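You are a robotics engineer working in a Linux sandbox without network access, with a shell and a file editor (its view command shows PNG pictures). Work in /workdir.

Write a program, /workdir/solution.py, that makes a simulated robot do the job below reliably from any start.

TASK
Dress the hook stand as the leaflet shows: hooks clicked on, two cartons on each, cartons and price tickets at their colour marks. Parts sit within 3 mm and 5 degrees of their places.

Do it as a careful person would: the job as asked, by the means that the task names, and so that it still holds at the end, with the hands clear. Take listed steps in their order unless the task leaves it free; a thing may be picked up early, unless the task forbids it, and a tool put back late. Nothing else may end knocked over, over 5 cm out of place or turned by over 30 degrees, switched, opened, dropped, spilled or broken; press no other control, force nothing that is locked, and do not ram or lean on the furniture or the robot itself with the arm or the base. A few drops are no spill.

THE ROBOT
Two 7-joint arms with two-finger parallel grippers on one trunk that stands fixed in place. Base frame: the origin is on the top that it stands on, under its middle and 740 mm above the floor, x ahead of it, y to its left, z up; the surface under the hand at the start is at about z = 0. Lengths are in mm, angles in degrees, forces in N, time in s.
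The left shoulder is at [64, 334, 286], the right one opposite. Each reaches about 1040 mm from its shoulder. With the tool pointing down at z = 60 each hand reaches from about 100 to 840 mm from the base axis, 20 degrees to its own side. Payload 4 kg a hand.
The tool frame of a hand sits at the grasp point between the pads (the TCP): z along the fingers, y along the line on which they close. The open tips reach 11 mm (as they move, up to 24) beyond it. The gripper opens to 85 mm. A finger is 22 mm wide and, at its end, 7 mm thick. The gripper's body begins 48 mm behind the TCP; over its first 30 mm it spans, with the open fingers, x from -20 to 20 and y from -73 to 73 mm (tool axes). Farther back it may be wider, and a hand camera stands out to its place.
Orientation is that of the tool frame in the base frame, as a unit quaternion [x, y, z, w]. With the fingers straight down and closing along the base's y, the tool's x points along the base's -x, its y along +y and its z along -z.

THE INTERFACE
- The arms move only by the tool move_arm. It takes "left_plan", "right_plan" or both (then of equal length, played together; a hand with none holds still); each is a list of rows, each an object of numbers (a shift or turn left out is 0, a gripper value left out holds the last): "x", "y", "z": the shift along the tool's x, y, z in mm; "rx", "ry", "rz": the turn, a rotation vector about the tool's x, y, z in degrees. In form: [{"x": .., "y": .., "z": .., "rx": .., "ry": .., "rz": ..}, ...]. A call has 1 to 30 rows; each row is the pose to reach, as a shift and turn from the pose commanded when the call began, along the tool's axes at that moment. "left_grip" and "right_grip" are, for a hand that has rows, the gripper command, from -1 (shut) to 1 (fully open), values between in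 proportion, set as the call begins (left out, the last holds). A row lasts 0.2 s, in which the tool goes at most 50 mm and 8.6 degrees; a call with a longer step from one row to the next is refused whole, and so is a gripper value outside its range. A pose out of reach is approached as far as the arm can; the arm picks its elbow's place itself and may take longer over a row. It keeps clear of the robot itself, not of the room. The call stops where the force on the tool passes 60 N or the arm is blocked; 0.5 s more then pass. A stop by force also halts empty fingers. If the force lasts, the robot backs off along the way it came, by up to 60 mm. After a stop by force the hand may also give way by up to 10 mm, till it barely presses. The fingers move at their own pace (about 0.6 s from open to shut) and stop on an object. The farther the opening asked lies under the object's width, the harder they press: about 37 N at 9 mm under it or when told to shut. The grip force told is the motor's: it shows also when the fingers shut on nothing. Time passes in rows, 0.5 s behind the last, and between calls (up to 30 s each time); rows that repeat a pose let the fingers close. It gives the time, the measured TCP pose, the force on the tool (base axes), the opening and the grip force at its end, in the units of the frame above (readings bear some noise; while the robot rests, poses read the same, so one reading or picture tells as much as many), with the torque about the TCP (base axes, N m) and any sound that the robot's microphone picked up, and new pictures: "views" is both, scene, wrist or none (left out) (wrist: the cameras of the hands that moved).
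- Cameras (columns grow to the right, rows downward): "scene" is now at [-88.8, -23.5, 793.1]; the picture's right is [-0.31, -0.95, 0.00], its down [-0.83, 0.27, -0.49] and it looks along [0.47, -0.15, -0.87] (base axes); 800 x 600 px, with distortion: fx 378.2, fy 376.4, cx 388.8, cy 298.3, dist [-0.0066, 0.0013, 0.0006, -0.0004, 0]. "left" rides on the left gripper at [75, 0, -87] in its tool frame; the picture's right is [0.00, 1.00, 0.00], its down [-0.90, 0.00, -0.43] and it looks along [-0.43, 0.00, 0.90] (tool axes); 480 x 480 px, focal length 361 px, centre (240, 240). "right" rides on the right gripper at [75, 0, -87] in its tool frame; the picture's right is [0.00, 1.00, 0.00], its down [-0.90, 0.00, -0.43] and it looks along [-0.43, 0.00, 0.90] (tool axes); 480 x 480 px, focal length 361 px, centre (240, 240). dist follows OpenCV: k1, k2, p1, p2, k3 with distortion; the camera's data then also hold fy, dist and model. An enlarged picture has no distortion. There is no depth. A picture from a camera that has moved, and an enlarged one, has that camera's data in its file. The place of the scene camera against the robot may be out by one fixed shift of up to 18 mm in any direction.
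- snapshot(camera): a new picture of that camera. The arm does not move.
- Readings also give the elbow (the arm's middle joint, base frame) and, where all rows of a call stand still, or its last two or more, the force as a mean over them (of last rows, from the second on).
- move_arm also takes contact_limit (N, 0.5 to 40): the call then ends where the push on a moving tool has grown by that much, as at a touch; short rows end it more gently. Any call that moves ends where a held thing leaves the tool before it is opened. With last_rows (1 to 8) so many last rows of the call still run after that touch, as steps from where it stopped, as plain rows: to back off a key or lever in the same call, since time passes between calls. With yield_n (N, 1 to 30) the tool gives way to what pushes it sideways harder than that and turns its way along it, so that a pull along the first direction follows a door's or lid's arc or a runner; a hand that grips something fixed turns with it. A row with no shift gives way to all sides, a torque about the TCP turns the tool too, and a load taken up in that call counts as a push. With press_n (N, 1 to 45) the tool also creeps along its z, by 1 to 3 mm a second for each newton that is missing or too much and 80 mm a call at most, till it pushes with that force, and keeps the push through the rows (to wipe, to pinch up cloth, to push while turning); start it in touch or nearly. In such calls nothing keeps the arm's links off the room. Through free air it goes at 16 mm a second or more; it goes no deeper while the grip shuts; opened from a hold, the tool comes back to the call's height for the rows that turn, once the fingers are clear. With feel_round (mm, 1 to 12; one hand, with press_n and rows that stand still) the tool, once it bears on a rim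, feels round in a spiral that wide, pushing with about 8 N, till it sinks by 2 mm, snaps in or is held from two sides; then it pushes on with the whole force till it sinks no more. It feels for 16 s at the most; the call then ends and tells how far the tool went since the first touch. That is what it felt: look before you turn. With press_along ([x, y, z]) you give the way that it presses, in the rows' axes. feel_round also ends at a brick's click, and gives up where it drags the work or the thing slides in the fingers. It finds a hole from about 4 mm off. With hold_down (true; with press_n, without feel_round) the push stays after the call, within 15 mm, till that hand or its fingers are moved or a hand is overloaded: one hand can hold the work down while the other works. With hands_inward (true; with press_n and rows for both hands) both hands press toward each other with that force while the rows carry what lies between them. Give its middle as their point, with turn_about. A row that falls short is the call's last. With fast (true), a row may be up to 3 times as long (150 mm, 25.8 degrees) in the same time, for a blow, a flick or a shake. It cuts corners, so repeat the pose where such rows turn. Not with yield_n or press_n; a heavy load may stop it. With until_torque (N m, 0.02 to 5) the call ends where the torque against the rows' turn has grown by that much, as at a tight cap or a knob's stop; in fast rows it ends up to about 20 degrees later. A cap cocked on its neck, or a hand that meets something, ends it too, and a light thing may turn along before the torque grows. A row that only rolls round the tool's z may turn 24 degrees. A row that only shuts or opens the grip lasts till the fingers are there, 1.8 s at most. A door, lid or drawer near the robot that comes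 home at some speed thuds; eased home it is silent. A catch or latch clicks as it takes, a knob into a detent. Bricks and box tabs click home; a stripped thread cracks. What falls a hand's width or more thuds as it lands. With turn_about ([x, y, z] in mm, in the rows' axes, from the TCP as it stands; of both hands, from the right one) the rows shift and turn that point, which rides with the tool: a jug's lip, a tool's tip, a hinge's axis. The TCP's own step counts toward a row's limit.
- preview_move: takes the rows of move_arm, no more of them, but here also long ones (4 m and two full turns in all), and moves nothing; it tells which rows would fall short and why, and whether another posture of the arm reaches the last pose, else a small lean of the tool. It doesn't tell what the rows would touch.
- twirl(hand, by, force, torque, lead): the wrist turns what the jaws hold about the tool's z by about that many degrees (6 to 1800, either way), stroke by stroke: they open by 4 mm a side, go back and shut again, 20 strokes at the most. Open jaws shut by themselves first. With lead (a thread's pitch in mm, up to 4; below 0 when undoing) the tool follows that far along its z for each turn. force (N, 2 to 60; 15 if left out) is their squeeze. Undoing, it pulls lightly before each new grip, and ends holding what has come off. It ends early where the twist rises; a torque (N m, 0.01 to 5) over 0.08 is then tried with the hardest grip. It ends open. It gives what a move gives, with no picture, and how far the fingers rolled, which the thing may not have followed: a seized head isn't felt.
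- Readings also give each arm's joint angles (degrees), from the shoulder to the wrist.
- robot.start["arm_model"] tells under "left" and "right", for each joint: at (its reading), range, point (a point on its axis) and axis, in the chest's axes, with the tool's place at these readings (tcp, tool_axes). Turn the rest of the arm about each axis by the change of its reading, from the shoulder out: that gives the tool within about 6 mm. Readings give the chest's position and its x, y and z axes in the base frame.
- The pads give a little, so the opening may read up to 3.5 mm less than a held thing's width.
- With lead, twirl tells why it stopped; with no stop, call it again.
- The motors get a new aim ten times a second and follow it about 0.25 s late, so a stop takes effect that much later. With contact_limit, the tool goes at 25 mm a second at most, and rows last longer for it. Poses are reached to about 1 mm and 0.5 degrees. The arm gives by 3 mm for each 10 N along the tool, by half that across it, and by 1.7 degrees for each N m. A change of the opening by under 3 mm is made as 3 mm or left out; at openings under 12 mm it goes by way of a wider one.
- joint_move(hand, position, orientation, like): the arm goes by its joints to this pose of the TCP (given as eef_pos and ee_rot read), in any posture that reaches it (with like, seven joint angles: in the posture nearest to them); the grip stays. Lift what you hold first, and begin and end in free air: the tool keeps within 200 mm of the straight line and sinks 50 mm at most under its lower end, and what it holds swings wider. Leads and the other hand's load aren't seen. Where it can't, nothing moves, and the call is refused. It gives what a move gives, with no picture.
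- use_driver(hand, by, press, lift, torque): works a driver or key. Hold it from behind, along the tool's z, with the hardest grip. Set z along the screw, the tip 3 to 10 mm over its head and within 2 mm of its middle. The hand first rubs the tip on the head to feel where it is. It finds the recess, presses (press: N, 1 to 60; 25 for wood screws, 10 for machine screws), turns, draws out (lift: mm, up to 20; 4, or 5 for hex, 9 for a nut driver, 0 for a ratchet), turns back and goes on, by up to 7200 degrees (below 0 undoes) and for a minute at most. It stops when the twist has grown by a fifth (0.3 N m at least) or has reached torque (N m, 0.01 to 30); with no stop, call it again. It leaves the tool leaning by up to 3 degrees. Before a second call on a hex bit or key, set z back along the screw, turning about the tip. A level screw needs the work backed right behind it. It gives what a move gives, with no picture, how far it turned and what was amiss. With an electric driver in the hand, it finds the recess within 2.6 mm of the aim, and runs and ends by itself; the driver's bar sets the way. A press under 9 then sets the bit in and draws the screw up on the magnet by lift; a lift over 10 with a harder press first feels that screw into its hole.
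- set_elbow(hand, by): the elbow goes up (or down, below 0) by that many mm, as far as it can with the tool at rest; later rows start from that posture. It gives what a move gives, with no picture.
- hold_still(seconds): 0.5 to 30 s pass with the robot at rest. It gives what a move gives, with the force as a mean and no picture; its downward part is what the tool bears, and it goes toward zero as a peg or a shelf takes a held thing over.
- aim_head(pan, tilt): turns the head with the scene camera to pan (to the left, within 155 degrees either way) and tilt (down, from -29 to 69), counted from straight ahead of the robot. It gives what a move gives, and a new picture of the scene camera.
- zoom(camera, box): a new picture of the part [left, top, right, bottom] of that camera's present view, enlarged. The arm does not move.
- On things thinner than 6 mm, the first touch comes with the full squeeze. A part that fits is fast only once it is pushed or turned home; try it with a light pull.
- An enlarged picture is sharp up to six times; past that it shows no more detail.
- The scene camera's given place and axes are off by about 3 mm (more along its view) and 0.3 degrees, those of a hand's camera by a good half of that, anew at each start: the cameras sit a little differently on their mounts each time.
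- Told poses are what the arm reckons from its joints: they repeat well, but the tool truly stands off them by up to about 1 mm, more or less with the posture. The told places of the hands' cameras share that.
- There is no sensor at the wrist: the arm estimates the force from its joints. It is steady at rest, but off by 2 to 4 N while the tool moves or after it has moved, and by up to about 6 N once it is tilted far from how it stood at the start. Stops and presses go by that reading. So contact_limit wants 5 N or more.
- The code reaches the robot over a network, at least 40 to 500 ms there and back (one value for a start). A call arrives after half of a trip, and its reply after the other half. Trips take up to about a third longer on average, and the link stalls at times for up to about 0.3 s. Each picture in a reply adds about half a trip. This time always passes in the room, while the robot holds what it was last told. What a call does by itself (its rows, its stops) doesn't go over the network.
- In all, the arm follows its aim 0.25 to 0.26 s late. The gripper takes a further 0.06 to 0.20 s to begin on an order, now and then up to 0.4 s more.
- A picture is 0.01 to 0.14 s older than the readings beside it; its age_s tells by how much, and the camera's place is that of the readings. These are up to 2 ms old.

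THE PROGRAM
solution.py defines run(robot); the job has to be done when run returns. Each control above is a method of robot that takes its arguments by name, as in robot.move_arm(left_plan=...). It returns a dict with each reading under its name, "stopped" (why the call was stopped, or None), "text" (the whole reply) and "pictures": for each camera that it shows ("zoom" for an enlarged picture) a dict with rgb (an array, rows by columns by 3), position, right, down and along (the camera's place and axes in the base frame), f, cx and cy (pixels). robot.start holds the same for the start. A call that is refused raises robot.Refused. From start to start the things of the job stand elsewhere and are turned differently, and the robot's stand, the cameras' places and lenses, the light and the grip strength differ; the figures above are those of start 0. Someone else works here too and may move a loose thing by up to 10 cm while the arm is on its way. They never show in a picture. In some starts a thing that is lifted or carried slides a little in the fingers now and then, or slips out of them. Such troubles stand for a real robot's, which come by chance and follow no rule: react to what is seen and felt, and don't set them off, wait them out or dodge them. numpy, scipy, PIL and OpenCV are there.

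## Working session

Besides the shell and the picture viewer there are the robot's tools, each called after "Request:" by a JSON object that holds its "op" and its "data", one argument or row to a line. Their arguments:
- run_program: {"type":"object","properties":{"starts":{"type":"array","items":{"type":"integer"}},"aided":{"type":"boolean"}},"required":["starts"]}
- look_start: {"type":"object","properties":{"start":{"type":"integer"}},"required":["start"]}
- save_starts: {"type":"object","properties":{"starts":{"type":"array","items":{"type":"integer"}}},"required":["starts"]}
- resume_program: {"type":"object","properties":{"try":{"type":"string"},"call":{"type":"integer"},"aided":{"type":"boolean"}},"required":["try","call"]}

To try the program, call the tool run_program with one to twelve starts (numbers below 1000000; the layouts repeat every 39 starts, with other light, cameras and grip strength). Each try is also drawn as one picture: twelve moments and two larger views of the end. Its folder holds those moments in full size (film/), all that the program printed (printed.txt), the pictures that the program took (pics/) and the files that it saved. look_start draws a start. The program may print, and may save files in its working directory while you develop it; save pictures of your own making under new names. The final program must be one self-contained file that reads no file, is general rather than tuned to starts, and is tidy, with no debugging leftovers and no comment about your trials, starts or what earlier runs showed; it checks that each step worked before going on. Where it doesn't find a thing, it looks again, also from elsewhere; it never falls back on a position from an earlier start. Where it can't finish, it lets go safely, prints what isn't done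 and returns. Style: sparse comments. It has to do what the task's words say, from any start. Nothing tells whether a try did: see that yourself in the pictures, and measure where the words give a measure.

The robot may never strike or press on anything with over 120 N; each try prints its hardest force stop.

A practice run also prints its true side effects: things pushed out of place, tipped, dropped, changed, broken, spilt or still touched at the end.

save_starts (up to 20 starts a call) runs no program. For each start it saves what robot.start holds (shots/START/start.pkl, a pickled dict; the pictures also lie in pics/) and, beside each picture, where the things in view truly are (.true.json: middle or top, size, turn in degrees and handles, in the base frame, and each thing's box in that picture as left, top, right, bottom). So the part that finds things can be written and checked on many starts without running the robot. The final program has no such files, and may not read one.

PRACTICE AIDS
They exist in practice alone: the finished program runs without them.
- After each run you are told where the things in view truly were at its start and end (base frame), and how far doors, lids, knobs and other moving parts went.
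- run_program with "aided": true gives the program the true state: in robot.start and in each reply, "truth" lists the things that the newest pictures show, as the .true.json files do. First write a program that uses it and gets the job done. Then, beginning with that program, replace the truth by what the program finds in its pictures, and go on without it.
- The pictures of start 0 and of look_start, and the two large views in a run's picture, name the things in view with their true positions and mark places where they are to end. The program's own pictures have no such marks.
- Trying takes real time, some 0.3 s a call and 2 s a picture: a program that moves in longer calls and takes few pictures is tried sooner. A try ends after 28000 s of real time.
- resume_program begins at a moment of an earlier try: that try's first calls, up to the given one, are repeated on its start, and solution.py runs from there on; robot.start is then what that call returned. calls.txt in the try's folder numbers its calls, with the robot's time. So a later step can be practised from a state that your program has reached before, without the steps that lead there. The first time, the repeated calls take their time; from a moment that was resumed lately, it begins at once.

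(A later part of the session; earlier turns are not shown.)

```bash
cd /workdir && wc -l src/*.py dev/*.py && cat dev/build.sh && cat src/a_geom.py
```

```text
   336 src/a_geom.py
   311 src/b_sight.py
   113 src/c_arm.py
   251 src/d_world.py
   218 src/e_plan.py
   596 src/f_work.py
    52 dev/ba.py
    89 dev/base.py
    10 dev/crop.py
    11 dev/edit.py
    18 dev/inhand.py
    31 dev/kin.py
    82 dev/lib.py
    62 dev/meas.py
    17 dev/mont.py
    62 dev/replay.py
    15 dev/sum.py
    32 dev/t3.py
    39 dev/trace.py
  2345 total
#!/bin/bash
# build.sh [extra file]: development build with tracing
cd /workdir
python3 - "$@" <<'PY'
import glob,sys
parts=[open(f).read() for f in sorted(glob.glob('src/*.py'))+sys.argv[1:]]
open('solution.py','w').write('\n\n'.join(parts)+open('dev/trace.py').read())
PY
python3 -m py_compile solution.py
"""Dress the hook stand in the leaflet's order: hooks, back cartons, front cartons, tickets.

Lengths are in mm and angles in degrees; poses are 4 x 4 matrices in the base frame.
"""
import contextlib
import copy
import functools
import itertools
import math
from collections import Counter, namedtuple

import cv2
import numpy as np
from scipy.spatial.transform import Rotation


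class Trouble(Exception):
    """A step did not work out; the caller looks again and plans anew."""


# ---------------------------------------------------------------- geometry

def pose(x=0.0, y=0.0, z=0.0, yaw=0.0, pitch=0.0, roll=0.0):
    a, b, c = math.radians(yaw), math.radians(pitch), math.radians(roll)
    ca, sa, cb, sb, cc, sc = math.cos(a), math.sin(a), math.cos(b), math.sin(b), math.cos(c), math.sin(c)
    return np.array([[ca * cb, ca * sb * sc - sa * cc, ca * sb * cc + sa * sc, x],
                     [sa * cb, sa * sb * sc + ca * cc, sa * sb * cc - ca * sc, y],
                     [-sb, cb * sc, cb * cc, z],
                     [0.0, 0.0, 0.0, 1.0]])


def frame(position, axes=np.eye(3)):
    M = np.eye(4)
    M[:3, :3], M[:3, 3] = axes, position
    return M


inv = np.linalg.inv


def carry(M, points):
    """Points taken through one pose or through a stack of poses."""
    points = np.asarray(points, float)
    shift = M[..., :3, 3] if points.ndim == 1 else M[..., None, :3, 3]
    return points @ np.swapaxes(M[..., :3, :3], -1, -2) + shift


def unit(v):
    return v / (np.linalg.norm(v, axis=-1, keepdims=True) + 1e-9)


def moved(M, shift):
    return frame(M[:3, 3] + shift, M[:3, :3])


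def raised(M, dz):
    return moved(M, (0.0, 0.0, dz))


def heading(M):
    return math.degrees(math.atan2(M[1, 0], M[0, 0]))


def apart(A, B, at=(0.0, 0.0, 0.0)):
    """Distance (of the point `at`) and angle between two poses."""
    cosine = (np.trace(A[:3, :3].T @ B[:3, :3]) - 1) / 2
    return np.linalg.norm(carry(A, at) - carry(B, at)), math.degrees(math.acos(np.clip(cosine, -1, 1)))


def between(A, B, s):
    turn = Rotation.from_matrix(A[:3, :3].T @ B[:3, :3]).as_rotvec()
    return frame(A[:3, 3] + s * (B[:3, 3] - A[:3, 3]), A[:3, :3] @ Rotation.from_rotvec(s * turn).as_matrix())


def line(A, B, step, turn=8.0):
    """Poses from A (left out) to B."""
    distance, angle = apart(A, B)
    n = max(1, math.ceil(distance / step), math.ceil(angle / turn))
    return [between(A, B, i / n) for i in range(1, n + 1)]


def box(xs, ys, zs, place=np.eye(4)):
    span = np.array([xs, ys, zs], float)
    return place @ frame(span.mean(1)), np.abs(span[:, 1] - span[:, 0]) / 2


class Boxes:
    def __init__(self, boxes):
        boxes = list(boxes)
        self.frames = np.array([b[0] for b in boxes]).reshape(-1, 4, 4)
        self.halves = np.array([b[1] for b in boxes]).reshape(-1, 3)

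    def __iter__(self):
        return zip(self.frames, self.halves)

    def at(self, X):
        return list(zip(X @ self.frames, self.halves))

    def local(self, points, pick=slice(None)):
        F = self.frames[pick]
        return (points[None] - F[:, None, :3, 3]) @ F[:, :3, :3]

    def clearance(self, centres, radii):
        """Smallest gap between any of these balls and any box."""
        radii = np.broadcast_to(radii, centres.shape[:-1]).ravel()
        centres = centres.reshape(-1, 3)
        extent = (np.abs(self.frames[:, :3, :3]) @ self.halves[..., None])[..., 0]
        middle, gap = self.frames[:, :3, 3], 60.0
        low, high = (centres - radii[:, None]).min(0) - gap, (centres + radii[:, None]).max(0) + gap
        near = np.all((middle + extent > low) & (middle - extent < high), axis=1)
        if not near.any():
            return gap
        out = np.abs(self.local(centres, near)) - self.halves[near, None]
        distance = np.linalg.norm(np.maximum(out, 0), axis=2) + np.minimum(out.max(2), 0)
        return min(gap, float((distance - radii).min()))

    def crossed(self, eye, points, until=1.0, grow=0.0):
        """Which sight lines from the eye to the points (times `until`) run through a box."""
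        if not len(self.frames) or not len(points):
            return np.zeros(len(points), bool)
        start = self.local(eye[None])
        way = self.local(points) - start
        way[np.abs(way) < 1e-9] = 1e-9
        half = self.halves[:, None] + grow
        a, b = (-half - start) / way, (half - start) / way
        enter, leave = np.minimum(a, b).max(2), np.maximum(a, b).min(2)
        return ((enter < leave) & (enter < until) & (leave > 0)).any(0)


# ---------------------------------------------------------------- the things

class Shape:
    """Boxes that bound a thing, and points along the edges by which a camera knows it."""

    def __init__(self, solid, drawn, middle, bevels=(), wire=None, step=3.0, rests=(), two_faced=False):
        self.solid, self.drawn = Boxes(solid), Boxes(drawn)
        self.middle = np.array(middle, float)
        self.twins = [pose(), pose(yaw=180)] if two_faced else [pose()]
        rows, inner = [], []
        for (F, half), bevel in itertools.zip_longest(self.drawn, bevels, fillvalue=0.0):
            ticks = [np.linspace(-0.75, 0.75, 2 + int(h / step / 2)) * h if h > 4 else [0] for h in half]
            inner += list(carry(F, list(itertools.product(*ticks))))
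            for a in np.flatnonzero(half > 0.7 * step):
                b, c = (a + 1) % 3, (a + 2) % 3
                n = max(2, round(2 * (half[a] - 1) / step))
                for sb, sc, t in itertools.product((-1, 1), (-1, 1), (np.arange(n) + 0.5) / n * 2 - 1):
                    p = np.zeros(3)
                    p[[a, b, c]] = t * (half[a] - 1), sb * half[b], sc * half[c]
                    rows.append([*carry(F, p), *F[:3, a], *(sb * F[:3, b]), *(sc * F[:3, c]), bevel, 0])
        if wire is not None:
            for (p, q), side in itertools.product(zip(wire, wire[1:]), (-1, 1)):
                rows.append([*((p + q) / 2), *unit(q - p), *np.zeros(6), WIRE, side])
        rows = np.array(rows)
        self.points, self.along, self.face_a, self.face_b = np.split(rows[:, :12], 4, axis=1)
        self.radius, self.side = rows[:, 12], rows[:, 13]
        self.hull, self.inner = self.points[::max(1, len(rows) // 70)], np.array(inner)
        self.rests = [self.laid(turn) for turn in rests]

    def laid(self, turn):
        """The thing so turned and lying on z = 0, its middle over the origin."""
        lowest = (carry(turn, self.points)[:, 2] - WIRE * np.abs(self.side)).min()
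        x, y, _ = carry(turn, self.middle)
        return moved(turn, (-x, -y, -lowest))

    def is_level(self, X):
        return any(rest[2, :3] @ X[2, :3] > 0.998 for rest in self.rests)

    def differs(self, A, B):
        """How far the thing's edges move from one pose to the other."""
        return min(np.linalg.norm(carry(A @ twin, self.hull) - carry(B, self.hull), axis=1).max() for twin in self.twins)


# Stand: origin on the table under the middle of the rail, x to its front.
STATIONS = (-129.0, -43.0, 43.0, 129.0)
PLATE, RAIL_TOP, HOOK_SEAT = 12.0, 175.0, 151.0
SLOT_X, SLOT_TOP = 118.0, 21.7
MARKS = [box((84, 100), (y - 27, y + 27), (PLATE - 1, PLATE + 0.05)) for y in STATIONS]
CARTON_X = (27.3, 55.3)
# Hook: origin under the middle of the clip, x along the loop.
WIRE, WIRE_SLOPE, HOOK_TIP = 2.0, 5.0, 85.0
LOOP = pose(7.15, 0, 2.0, pitch=-WIRE_SLOPE)
# Carton and ticket: origin under their middle, x through their faces.
EYE_LOW, EYE_TOP = 78.0, 89.0
COLOURS = ("red", "green", "blue", "yellow")


def make_stand():
    body = [box((-35, 135), (-190, 190), (1.2, PLATE)), box((-4, 4), (-172, 172), (HOOK_SEAT - 0.3, RAIL_TOP - 1.7))]
    body += [box((-8, 8), (172 * s, 188 * s), (PLATE, 178)) for s in (-1, 1)]
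    body += [box((SLOT_X - 6, SLOT_X + 6), (y - 30.2, y + 30.2), (PLATE, SLOT_TOP)) for y in STATIONS]
    body += [box((-2.5, 2.5), (-172, 172), (RAIL_TOP - 3, RAIL_TOP - 0.3))]
    ribs = [box((-4, 4), (y + 15.8 * s, y + 21.8 * s), (RAIL_TOP - 2, RAIL_TOP + 5)) for y in STATIONS for s in (-1, 1)]
    return Shape(body + ribs, body + MARKS, (60, 0, 60), bevels=(3, 0, 2, 2), step=5.0)


def make_hook():
    clip = [box((4.15 * s, 7.15 * s), (-15, 15), (0, 24)) for s in (-1, 1)] + [box((-7.15, 7.15), (-15, 15), (24, 28))]
    side = np.linspace(1, 68, 23)
    bend = np.radians(np.linspace(-90, 90, 9)[1:-1])
    wire = [(s, -8, 0) for s in side] + [(68 + 8 * math.cos(a), 8 * math.sin(a), 0) for a in bend]
    wire += [(s, 8, 0) for s in side[::-1]]
    loop = [box((0, 74), (6 * s, 10 * s), (-2, 2), LOOP) for s in (-1, 1)] + [box((73, 78), (-8, 8), (-2, 2), LOOP)]
    rests = [pose(pitch=WIRE_SLOPE), pose(pitch=-90), pose(pitch=4, roll=90), pose(pitch=4, roll=-90),
             pose(roll=180), pose(pitch=13, roll=180)]
    return Shape(clip + loop, clip, (30, 0, 10), bevels=(0, 0, 1), wire=carry(LOOP, wire), rests=rests)


def make_carton():
    body, tab = box((-11, 11), (-27, 27), (0, 68)), (-0.7, 0.7)
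    rim = [box(tab, (-23, 23), (68, EYE_LOW)), box(tab, (-23, 23), (EYE_TOP, 97))]
    rim += [box(tab, (14 * s, 23 * s), (EYE_LOW - 1, EYE_TOP + 1)) for s in (-1, 1)]
    return Shape([body, box(tab, (-23, 23), (68, 97))], [body] + rim, (0, 0, 45),
                 rests=[pose(), pose(pitch=-90), pose(roll=90)], two_faced=True)


def make_ticket():
    card = [box((-1.5, 1.5), (-25, 25), (0, 38))]
    return Shape(card, card, (0, 0, 19), step=2.0, rests=[pose(), pose(pitch=-90)], two_faced=True)


STAND, HOOK, CARTON, TICKET = make_stand(), make_hook(), make_carton(), make_ticket()
RACK_FLOOR = 8.0
POCKET = Boxes([box((-6, 6), (-30, 30), (-RACK_FLOOR, 9))])


# ---------------------------------------------------------------- the hand

FULL_GAP = 85.0
CAMERA = frame((75, 0, -87), np.array([[0, 1, 0], [-0.9023, 0, -0.4311], [-0.4311, 0, 0.9023]]).T)
CAMERA_SQUINT = 25.54


def tip_reach(gap):
    """How far the finger tips stand beyond the TCP at this opening."""
    return math.sqrt(57.5 ** 2 - (gap / 2 - 5.7) ** 2) - 33.0


@functools.lru_cache(maxsize=64)
def hand_balls(gap):
    """Balls (x, y, z, radius in the tool frame) that fill the gripper, its camera and the wrist."""
    g, t = gap / 2, tip_reach(gap)
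    knuckle = np.array([np.interp(gap, (0, 34, 58, 85), (56, 61, 62.5, 62)),
                        np.interp(gap, (0, 34, 58, 85), (-61, -70, -77, -87))])
    heel, outer, root = np.array([g + 7.5, t - 43]), np.array([g + 25.5, t - 50]), np.array([13.0, -78.0])
    finger = [(x, g + 3.6, t - 3.5 - z, 3.6) for x in (-7.5, -2.5, 2.5, 7.5) for z in range(0, 31, 6)]
    finger += [(x, g + 8, t - z, 5.5) for x in (-3, 3) for z in (10, 18, 26, 34)]
    for a, b, n, xs in ((heel, outer, 2, (-7, 7)), (outer, knuckle, 6, (-7, 7)), (heel, root, 5, (-13, 0, 13))):
        finger += [(x, *(a + (b - a) * s), 7.0) for x in xs for s in np.linspace(0, 1, n + 1)[:n + (b is knuckle)]]
    finger += [(0, 10, -63, 15), (0, 23, -80, 20), (0, 48, -80, 9), (56, 11, -149, 17), (56, 33, -149, 17)]
    body = [(0, 0, -z, 40) for z in (120, 150, 185, 220)] + [(0, 0, -z, 48) for z in (265, 309)]
    body += [(-42, 0, -92, 19), (-42, 0, -112, 19), (81, 0, -100, 21), (48, 0, -118, 9), (62, 0, -112, 9)]
    finger = np.array(finger)
    return np.vstack([finger, finger * (1, -1, 1, 1), body])


def pinch(tip, lean, width, turn=0.0):
    """Tool pose that puts the finger tips at `tip`, closing along y, wrist and camera leaning toward +x."""
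    return pose(yaw=turn) @ pose(*tip, pitch=lean, roll=180) @ pose(z=-tip_reach(width))


def looking(target, distance, side, slant):
    """Tool pose whose camera sees the target from the heading `side`, `slant` away from straight above."""
    R = pose(yaw=side, pitch=slant - CAMERA_SQUINT, roll=180)
    return moved(R, np.array(target, float) - carry(R @ CAMERA, (0, 0, distance)))


class Reach:
    """The arm with its elbow up: joint angles, room to the joint limits and where the links lie."""

    def __init__(self, model, chest):
        points = np.array(model["point"]) + chest
        self.shoulder = np.array([points[0, 0], points[0, 1], points[1, 2]])
        self.upper = np.linalg.norm(points[3] - points[1])
        self.fore = np.linalg.norm(points[5] - points[3])
        self.hand = np.linalg.norm(np.array(model["tcp"]) + chest - points[5])
        self.sense = np.sign(model["axis"][0][2])

    def wrist(self, tools):
        return tools[..., :3, 3] - self.hand * tools[..., :3, 2]

    def solve(self, tools):
        tools = np.reshape(tools, (-1, 4, 4))
        w = self.wrist(tools) - self.shoulder
        out, d = np.hypot(w[:, 0], w[:, 1]), np.linalg.norm(w, axis=1)
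        swing = np.arctan2(w[:, 1], w[:, 0])
        bend = np.arccos(np.clip((d ** 2 - self.upper ** 2 - self.fore ** 2) / (2 * self.upper * self.fore), -1, 1))
        lift = np.arctan2(out, w[:, 2]) - np.arctan2(self.fore * np.sin(bend), self.upper + self.fore * np.cos(bend))
        forearm = Rotation.from_euler("ZY", np.stack([swing, lift + bend], 1)).as_matrix()
        Q = np.swapaxes(forearm, 1, 2) @ tools[:, :3, :3]
        twist, nod = np.arctan2(Q[:, 1, 2], Q[:, 0, 2]), np.arccos(np.clip(Q[:, 2, 2], -1, 1))
        spin = np.arctan2(-Q[:, 2, 1], Q[:, 2, 0])
        s = self.sense
        q = np.degrees(np.stack([s * swing, lift, 0 * lift, bend, -s * twist, nod, -s * spin], 1))
        room = np.min([150 - np.abs(q[:, 0]), q[:, 1] + 30, (q[:, 3] - 18) / 2, (143 - q[:, 3]) * 2.5,
                       110 - np.abs(q[:, 4]), q[:, 5] - 14, (112 - q[:, 5]) * 1.5, (166 - np.abs(q[:, 6])) / 2,
                       (out - 120) / 4], axis=0)
        elbow = self.shoulder + self.upper * np.stack(
            [np.sin(lift) * np.cos(swing), np.sin(lift) * np.sin(swing), np.cos(lift)], 1)
        return q, room, elbow

    def room(self, tools):
        return float(self.solve(tools)[1].min())

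    def links(self, tools):
        elbow = self.solve(tools)[2][:, None]
        wrist = self.wrist(np.reshape(tools, (-1, 4, 4)))[:, None]
        s = np.linspace(0, 1, 5)[None, :, None]
        return np.concatenate([wrist + (elbow - wrist) * s, elbow + (self.shoulder - elbow) * s[:, 1:3]], axis=1)

    def split(self, tool):
        """The tool's turn as tilt and spin against the direction in which the arm points."""
        w = self.wrist(tool) - self.shoulder
        R = (pose(yaw=math.degrees(math.atan2(w[1], w[0])), roll=180)[:3, :3]).T @ tool[:3, :3]
        axis = np.cross((0, 0, 1), R[:, 2])
        tilt = unit(axis) * math.atan2(np.linalg.norm(axis), R[2, 2])
        rest = Rotation.from_rotvec(tilt).as_matrix().T @ R
        return np.append(tilt, math.atan2(rest[1, 0], rest[0, 0]))

    def arc(self, A, B, height, slope, bulge):
        """Poses from A to B: up to `height` at `slope`, the wrist bulging aside, the spin never wrapping."""
        a, b = self.wrist(A)[:2], self.wrist(B)[:2]
        from_turn, to_turn = self.split(A), self.split(B)
        length = np.linalg.norm(b - a)
        run = max(length, np.linalg.norm((B - A)[:2, 3]), 30.0)
        n = math.ceil(max(run / 25, np.degrees(np.linalg.norm(to_turn - from_turn)) / 8, 3))
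        s = np.linspace(0, 1, n + 1)
        aside = unit(np.array([a[1] - b[1], b[0] - a[0]]))
        xy = a + np.outer(s, b - a) + np.outer(bulge * np.sin(np.pi * s), aside)
        turn = from_turn + np.outer(s, to_turn - from_turn)
        out = xy - self.shoulder[:2]
        R = (Rotation.from_euler("ZX", np.stack([np.arctan2(out[:, 1], out[:, 0]), 0 * s + np.pi], 1))
             * Rotation.from_rotvec(turn[:, :3]) * Rotation.from_rotvec(np.outer(turn[:, 3], (0, 0, 1)))).as_matrix()
        z = np.minimum(height, np.minimum(A[2, 3] + slope * (run * s + 5), B[2, 3] + slope * (run * (1 - s) + 5)))
        z = np.maximum(z, A[2, 3] + s * (B[2, 3] - A[2, 3]))
        way = [frame((*(p + self.hand * r[:2, 2]), h), r) for p, r, h in zip(xy, R, z)]
        return np.array([M for P, Q in zip([A] + way, way + [B]) for M in line(P, Q, 30, 12)])
```

```bash
cd /workdir && cat src/b_sight.py
```

```text
# ---------------------------------------------------------------- seeing

# Each paint's wedge in log-chroma, counted from the table's colour: direction, where it begins, narrowness.
HUES = {"red": (2, 0.18, 1.2), "green": (-150, 0.14, 0.75), "blue": (122, 0.36, 1.2), "yellow": (-80, 0.28, 1.2)}
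GAMMA = 2.2
PRINT_STROKE = 4.0
FAINT_EDGE = 0.02
NOTHING = Boxes([])
CORNERS = np.array(list(itertools.product((-1, 1), repeat=3)), float)
Fit = namedtuple("Fit", "X support seen fill")


def ramp(value, low, high):
    return np.clip((value - low) / (high - low), 0, 1)


def camera_of(picture):
    axes = np.stack([picture["right"], picture["down"], picture["along"]], 1)
    return frame(picture["position"], Rotation.from_matrix(axes).as_matrix())


def twist(d):
    return frame(d[:3], Rotation.from_rotvec(d[3:6], degrees=True).as_matrix())


def doubled(v):
    """Directions with their angles doubled, so that their sense doesn't count."""
    return np.stack([v[..., 0] ** 2 - v[..., 1] ** 2, 2 * v[..., 0] * v[..., 1]], -1)


def sample(image, uv):
    flat = (uv.reshape(len(uv), -1, 2) - 0.5).astype(np.float32)
    return cv2.remap(image, flat, None, cv2.INTER_LINEAR).reshape(uv.shape[:-1] + image.shape[2:])


class View:
    """A picture with its camera's pose, the paints in it and the hand that hides part of it."""

    def __init__(self, picture, camera, balance=None, hand=np.zeros((0, 4))):
        self.camera, self.hand = camera, hand
        self.focal = np.array([picture["f"], picture.get("fy", picture["f"])], float)
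        self.centre = np.array([picture["cx"], picture["cy"]], float)
        self.rgb = picture["rgb"].astype(np.float32)
        if picture.get("dist") is not None:
            K = np.array([[self.focal[0], 0, self.centre[0]], [0, self.focal[1], self.centre[1]], [0, 0, 1]])
            self.rgb = cv2.undistort(self.rgb, K, np.array(picture["dist"], float))
        self.size = np.array(self.rgb.shape[1::-1])
        r, g, b = cv2.split(np.log(cv2.GaussianBlur(self.rgb, (0, 0), 0.8) + 4))
        tones = np.dstack([r - g, b - g, g])
        self.balance = self.table_tone(tones) if balance is None else balance
        self.u, self.v, self.light = cv2.split(tones - self.balance)
        self.paints = {}

    def table_tone(self, tones):
        """The commonest tone on the top round the robot."""
        rows, columns = np.mgrid[0:self.size[1]:4, 0:self.size[0]:4].reshape(2, -1)
        x, y, _ = self.ground(np.stack([columns, rows], 1)).T
        tones = tones[rows, columns]
        tones = tones[(np.abs(x - 150) < 300) & (np.abs(y) < 800) & (tones[:, 2] > math.log(60))]
        counts, us, vs = np.histogram2d(tones[:, 0], tones[:, 1], bins=100, range=[[-1, 1], [-1, 1]])
        i, j = np.unravel_index(cv2.GaussianBlur(counts, (0, 0), 1).argmax(), counts.shape)
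        near = np.hypot(tones[:, 0] - us[i] - 0.01, tones[:, 1] - vs[j] - 0.01) < 0.05
        return np.median(tones[near], axis=0)

    def toward(self, angle):
        c, s = math.cos(math.radians(angle)), math.sin(math.radians(angle))
        return self.u * c + self.v * s, np.abs(self.v * c - self.u * s)

    def paint(self, name):
        if name not in self.paints:
            if name in HUES:
                direction, start, narrowness = HUES[name]
                along, across = self.toward(direction)
                share = ramp(along - narrowness * across, start - 0.1, start + 0.06)
            elif name == "stand":
                share = 1 - self.paint("table")
            else:
                along, across = self.toward(112)
                if name == "table":
                    share = ramp(along, 0.08, 0.04) * ramp(along, -0.24, -0.16) * ramp(across, 0.09, 0.05)
                else:
                    share = ramp(along, 0.04, 0.09) * ramp(along, 0.4, 0.3) * ramp(across, 0.13, 0.08)
                share = share * ramp(self.light, -1.5, -1.1)
            self.paints[name] = share.astype(np.float32)
        return self.paints[name]

    def body(self, paint):
        """What may be a thing of this paint; at a glancing angle blue looks grey."""
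        return np.maximum(self.paint(paint), 0.7 * self.paint("metal")) if paint == "blue" else self.paint(paint)

    def grain(self):
        """Which way the picture's edges run. Bright metal takes on any colour, so it is known by this."""
        image = cv2.GaussianBlur(np.log(self.rgb + 25), (0, 0), 0.7)
        du, dv = (cv2.Sobel(image, cv2.CV_32F, *order, scale=1 / 8) for order in ((1, 0), (0, 1)))
        field = doubled(np.stack([dv, -du], -1)).mean(2)
        return field / (np.linalg.norm(field, axis=2, keepdims=True) + FAINT_EDGE ** 2)

    @property
    def eye(self):
        return self.camera[:3, 3]

    def project(self, points):
        local = (points - self.eye) @ self.camera[:3, :3]
        depth = np.maximum(local[..., 2], 1.0)
        return self.centre + self.focal * local[..., :2] / depth[..., None], depth

    def ground(self, uv, z=0.0):
        flat = (uv - self.centre) / self.focal
        ray = flat @ self.camera[:3, :2].T + self.camera[:3, 2]
        return self.eye + ray * ((z - self.eye[2]) / np.minimum(ray[..., 2:], -1e-3))

    def shows(self, points, blocks=NOTHING, border=6):
        """Which points lie in the picture with neither the hand nor a block before them."""
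        uv, depth = self.project(points)
        ok = np.all((uv > border) & (uv < self.size - border), axis=1) & (depth > 20)
        ok[ok] = ~blocks.crossed(self.eye, points[ok], 0.995, -0.4)
        way, balls = points[ok] - self.eye, self.hand[:, :3] - self.eye
        nearest = np.clip(balls @ unit(way).T, 0, np.linalg.norm(way, axis=1))
        miss = (balls ** 2).sum(1)[:, None] - 2 * nearest * (balls @ unit(way).T) + nearest ** 2
        ok[ok] = ~(miss < (self.hand[:, 3:] + 0.6) ** 2).any(0)
        return ok

    def outline(self, boxes):
        """Polygons in the picture that together cover these boxes."""
        projected = (self.project(carry(F, CORNERS * half)) for F, half in boxes)
        return [cv2.convexHull(uv.astype(np.float32))[:, 0] for uv, depth in projected if depth.min() > 20]

    def mask(self, polygons, corner=(0, 0), size=None):
        image = np.zeros(tuple((self.size if size is None else size)[::-1]), np.uint8)
        for polygon in polygons:
            cv2.fillPoly(image, [np.int32(np.clip(polygon - corner - 0.5, -9000, 9000) * 16)], 1, shift=4)
        return image

    def contour(self, shape, X, blocks=None):
        """Points on the shape's edges that face the camera (with `blocks`: and aren't hidden), the way across
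        each edge, and whether it is a crease."""
        eye = carry(inv(X), self.eye)
        sight = unit(shape.points - eye)
        facing = [(face * sight).sum(1) < -0.04 for face in (shape.face_a, shape.face_b)]
        aside = unit(np.cross(shape.along, sight))
        corner, crease = shape.face_a + shape.face_b, facing[0] & facing[1]
        aside *= np.sign(shape.side + (corner * aside).sum(1))[:, None]
        keep = (facing[0] | facing[1] | (shape.side != 0)) & (np.abs((shape.along * sight).sum(1)) < 0.95)
        keep[keep] = ~shape.drawn.crossed(eye, shape.points[keep], 0.997, -0.3)
        if blocks is not None:
            keep[keep] = self.shows(carry(X, shape.points[keep]), blocks)
        points = shape.points + shape.radius[:, None] * (np.where(crease[:, None], unit(corner), aside) - corner)
        P, along = carry(X, points[keep]), shape.along[keep] @ X[:3, :3].T
        uv = self.project(P)[0]
        return P, aside[keep] @ X[:3, :3].T, crease[keep], uv, unit(self.project(P + along)[0] - uv)

    def edges(self, shape, X, paint, reach, blocks, alike=NOTHING):
        """For each visible point on the shape's edges, the picture's edges within `reach` mm across it.
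        Outer edges are those with neither the shape itself nor a thing of like paint behind them."""
        P, aside, crease, uv, tangent = self.contour(shape, X, blocks)
        if len(P) < 4:
            return None
        outer = ~crease & ~Boxes(shape.drawn.at(X)).crossed(self.eye, P + 1.2 * aside, 9.0)
        backed = alike.crossed(self.eye, P + 2 * aside, 9.0)
        normal = tangent[:, ::-1] * (-1, 1)
        scale = ((self.project(P + aside)[0] - uv) * normal).sum(1)
        normal, scale = normal * np.sign(scale)[:, None], np.abs(scale)
        n = math.ceil(2 * (reach * np.median(scale) + 1)) + 5
        steps = np.arange(-n, n + 1) / 2
        taps = uv[:, None] + steps[:, None] * normal[:, None]
        colour = sum(sample(self.rgb, taps + t * tangent[:, None]) for t in (-1.3, 0, 1.3)) / 3
        colour = colour.mean((1, 2), keepdims=True).clip(20) ** (1 - GAMMA) * colour ** GAMMA / GAMMA
        slope = np.sqrt(((colour[:, 6:-2] - colour[:, 2:-6]) ** 2).mean(2))
        table = sample(self.paint("table"), taps)
        onto_table = table[:, 8:] * (1 - table[:, :-8])
        if paint in HUES:
            own, body = sample(self.paint(paint), taps), sample(self.body(paint), taps)
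            leaves = np.max([own[:, :-8] * (1 - own[:, 8:]), body[:, :-8] - body[:, 8:], 0.7 * onto_table], axis=0)
            lettering = sample(self.paint(paint), taps + (PRINT_STROKE * scale[:, None] * normal)[:, None])[:, 4:-4]
            leaves *= 1 - 0.8 * lettering * ~backed[:, None]
            within = 0.5 * body[:, :-8] * body[:, 8:]
            gate = np.maximum(leaves * outer[:, None], within * (backed | ~outer)[:, None])
        else:
            gate = np.where(outer[:, None], 0.5 * (1 - table[:, :-8] * table[:, 8:] * 0.6 + onto_table), 0.5)
        left, middle, right = slope[:, :-2], slope[:, 1:-1], slope[:, 2:]
        strength = ((middle > left) & (middle >= right)) * ramp(middle, 3, 7) * middle / (middle + 10) * gate[:, 1:-1]
        offset = steps[5:-5] + 0.25 * np.clip((right - left) / np.maximum(2 * middle - left - right, 1e-3), -1, 1)
        best = np.argsort(-strength, axis=1)[:, :5]
        offset, strength = (np.take_along_axis(a, best, 1) for a in (offset, strength))
        return P, aside, offset / scale[:, None], strength, np.hypot(0.35 / scale, 0.25 + 0.5 * crease), outer & ~backed

    def fill(self, shape, X, paint, blocks):
        """Own paint less bare table over the shape's visible faces; for metal, how well the edges run along its own."""
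        if paint == "metal":
            *_, uv, tangent = self.contour(shape, X, blocks)
            return (sample(self.grain, uv) * doubled(tangent)).sum(1) if len(uv) else np.zeros(0)
        points = carry(X, shape.inner)
        points = points[self.shows(points, blocks)]
        if not len(points):
            return np.zeros(0)
        uv = self.project(points)[0]
        return sample(self.body(paint), uv) - sample(self.paint("table"), uv)


def levers(F, points, ways):
    """How far the points go along their ways for each mm and degree of a twist in the frame F."""
    return np.hstack([ways @ F[:3, :3], np.radians(np.cross(points - F[:3, 3], ways) @ F[:3, :3])])


def fit(shape, paint, X, views, spread, reach=5.0, about=None, blocks=NOTHING, alike=NOTHING, mount=None):
    """The pose near X (within `spread`, as a twist in the frame `about`) that lays the shape's edges on
    those in the views. With `mount`, the spread of the camera's seat, the views' cameras are set right too."""
    F = frame(carry(X, shape.middle)) if about is None else about
    prior = 1 / np.array([*spread, *(mount or ())], float) ** 2
    total, start, cameras = np.zeros(len(prior)), X, [view.camera for view in views]
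    while True:
        found = [(view, view.edges(shape, X, paint, max(reach, 2.0), blocks, alike)) for view in views]
        found = [(view, e) for view, e in found if e is not None]
        if not found:
            return Fit(X, 0.0, 0, 0.0)
        offset, strength, noise, outer = (np.concatenate([e[i] for _, e in found]) for i in range(2, 6))
        if reach < 0.6:
            break
        J = np.vstack([np.hstack([levers(F, *e[:2])] + [-levers(view.camera, *e[:2])] * bool(mount))
                       for view, e in found])
        share = min(1.0, 40 * len(found) / len(J))
        step = np.zeros(len(prior))
        for width in (0.8, 0.7, 0.6, 0.5, 0.45):
            sigma = np.hypot(width * reach, noise)
            pull = strength * np.exp(-0.5 * ((offset - (J @ step)[:, None]) / sigma[:, None]) ** 2)
            mass = pull.sum(1)
            weight = share * mass / (mass + 0.25) / np.hypot(0.25 * reach, noise) ** 2
            target = (pull * offset).sum(1) / (mass + 1e-9)
            step = np.linalg.solve(J.T @ (J * weight[:, None]) + np.diag(prior), J.T @ (weight * target) - prior * total)
        total += step
        X = F @ twist(total) @ inv(F) @ start
        if mount:
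            for view, camera in zip(views, cameras):
                view.camera = camera @ twist(total[6:])
        reach *= 0.55
    met = ((strength > 0.2) & (np.abs(offset) < 0.4 + 2 * noise[:, None])).any(1)
    fill = np.concatenate([view.fill(shape, X, paint, blocks) for view, _ in found])
    return Fit(X, met[outer].sum() / max(outer.sum(), 8), int(outer.sum()), fill.mean() if len(fill) else 0.0)


def paint_stencil(shape, X, view, slack):
    """The silhouette and, counting against, a ring round it; with the place of its corner in the picture."""
    polygons = view.outline(shape.drawn.at(X))
    corners = np.vstack(polygons)
    low = np.floor(corners.min(0)).astype(int) - 3 * slack - 1
    inside = view.mask(polygons, low, np.ceil(corners.max(0)).astype(int) + 3 * slack + 2 - low)
    ring = cv2.dilate(inside, disc(3 * slack)) - cv2.dilate(inside, disc(slack))
    return np.dstack([inside / max(inside.sum(), 1), ring / -max(float(ring.sum()), 1)]), low


def grain_stencil(shape, X, view, _):
    *_, uv, tangent = view.contour(shape, X)
    low, pixels = uv.min(0).astype(int), uv.astype(int)
    stencil = np.zeros((*(pixels.max(0) - low + 1)[::-1], 2))
    np.add.at(stencil, tuple((pixels - low).T[::-1]), doubled(tangent) / len(uv))
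    return stencil, low


def disc(radius):
    return cv2.getStructuringElement(cv2.MORPH_ELLIPSE, (2 * radius + 1,) * 2)


def match(shape, paint, view, poses, radius, hidden=0.0, count=3):
    """Slide each pose's stencil over the picture, up to `radius` mm each way; the best poses first."""
    scale = view.focal[0] / view.project(carry(poses[0], shape.middle))[1]
    slack, span = max(1, round(2.2 * scale)), int(radius * scale) + 1
    if paint == "metal":
        make, evidence = grain_stencil, cv2.GaussianBlur(view.grain * np.atleast_3d(np.float32(1 - hidden)), (0, 0), 0.8 * scale)
    else:
        body = (view.body(paint) - view.paint("table")) * (1 - hidden)
        make = paint_stencil
        evidence = np.dstack([0.3 * body + 0.7 * cv2.dilate(body, disc(slack)), view.paint(paint) * (1 - hidden)])
    results = []
    for X in poses:
        if view.project(carry(X, shape.hull))[1].min() < 80:
            continue
        stencil, low = make(shape, X, view, slack)
        window = cv2.warpAffine(evidence, np.float32([[1, 0, span - low[0]], [0, 1, span - low[1]]]),
                                tuple(n + 2 * span for n in stencil.shape[1::-1]), flags=cv2.INTER_NEAREST)
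        _, score, _, at = cv2.minMaxLoc(cv2.matchTemplate(window, stencil.astype(np.float32), cv2.TM_CCORR))
        middle = carry(X, shape.middle)
        results.append((score, moved(X, view.ground(view.project(middle)[0] + at - span, middle[2]) - middle)))
    best = []
    for score, X in sorted(results, key=lambda r: -r[0]):
        if len(best) < count and all(shape.differs(X, other) > 14 for _, other in best):
            best.append((score, X))
    return best


def merit(result):
    return result.support + 0.5 * min(result.fill, 0.7)


def same_print(old, new, face):
    """Whether the print on this box lies on the same pixels in both views."""
    inside = cv2.erode(old.mask(old.outline([face])), np.ones((13, 13))) > 0
    if inside.sum() < 300:
        return False
    a, b = (np.log(view.rgb.mean(2) + 10) for view in (old, new))
    a, b = (cv2.GaussianBlur(image, (0, 0), 1) - cv2.GaussianBlur(image, (0, 0), 4) for image in (a, b))
    likeness = {shift: np.corrcoef(a[inside], np.roll(b, shift, (0, 1))[inside])[0, 1]
                for shift in itertools.product((0, -1, 1, -3, 3), repeat=2)}
    return max(likeness, key=likeness.get) == (0, 0) and likeness[0, 0] > 0.4


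def right_way_up(view, X):
    """The pose of a ticket that lies face up, turned so that the blank strip is at its foot."""
    strips = (carry(X, list(itertools.product([1.5], range(-20, 21), range(z, z + 8)))) for z in (4, 27))
    foot, head = (sample(view.rgb, view.project(strip)[0]).mean(1).std() for strip in strips)
    return X @ pose(z=38, roll=180) if foot > head else X
```

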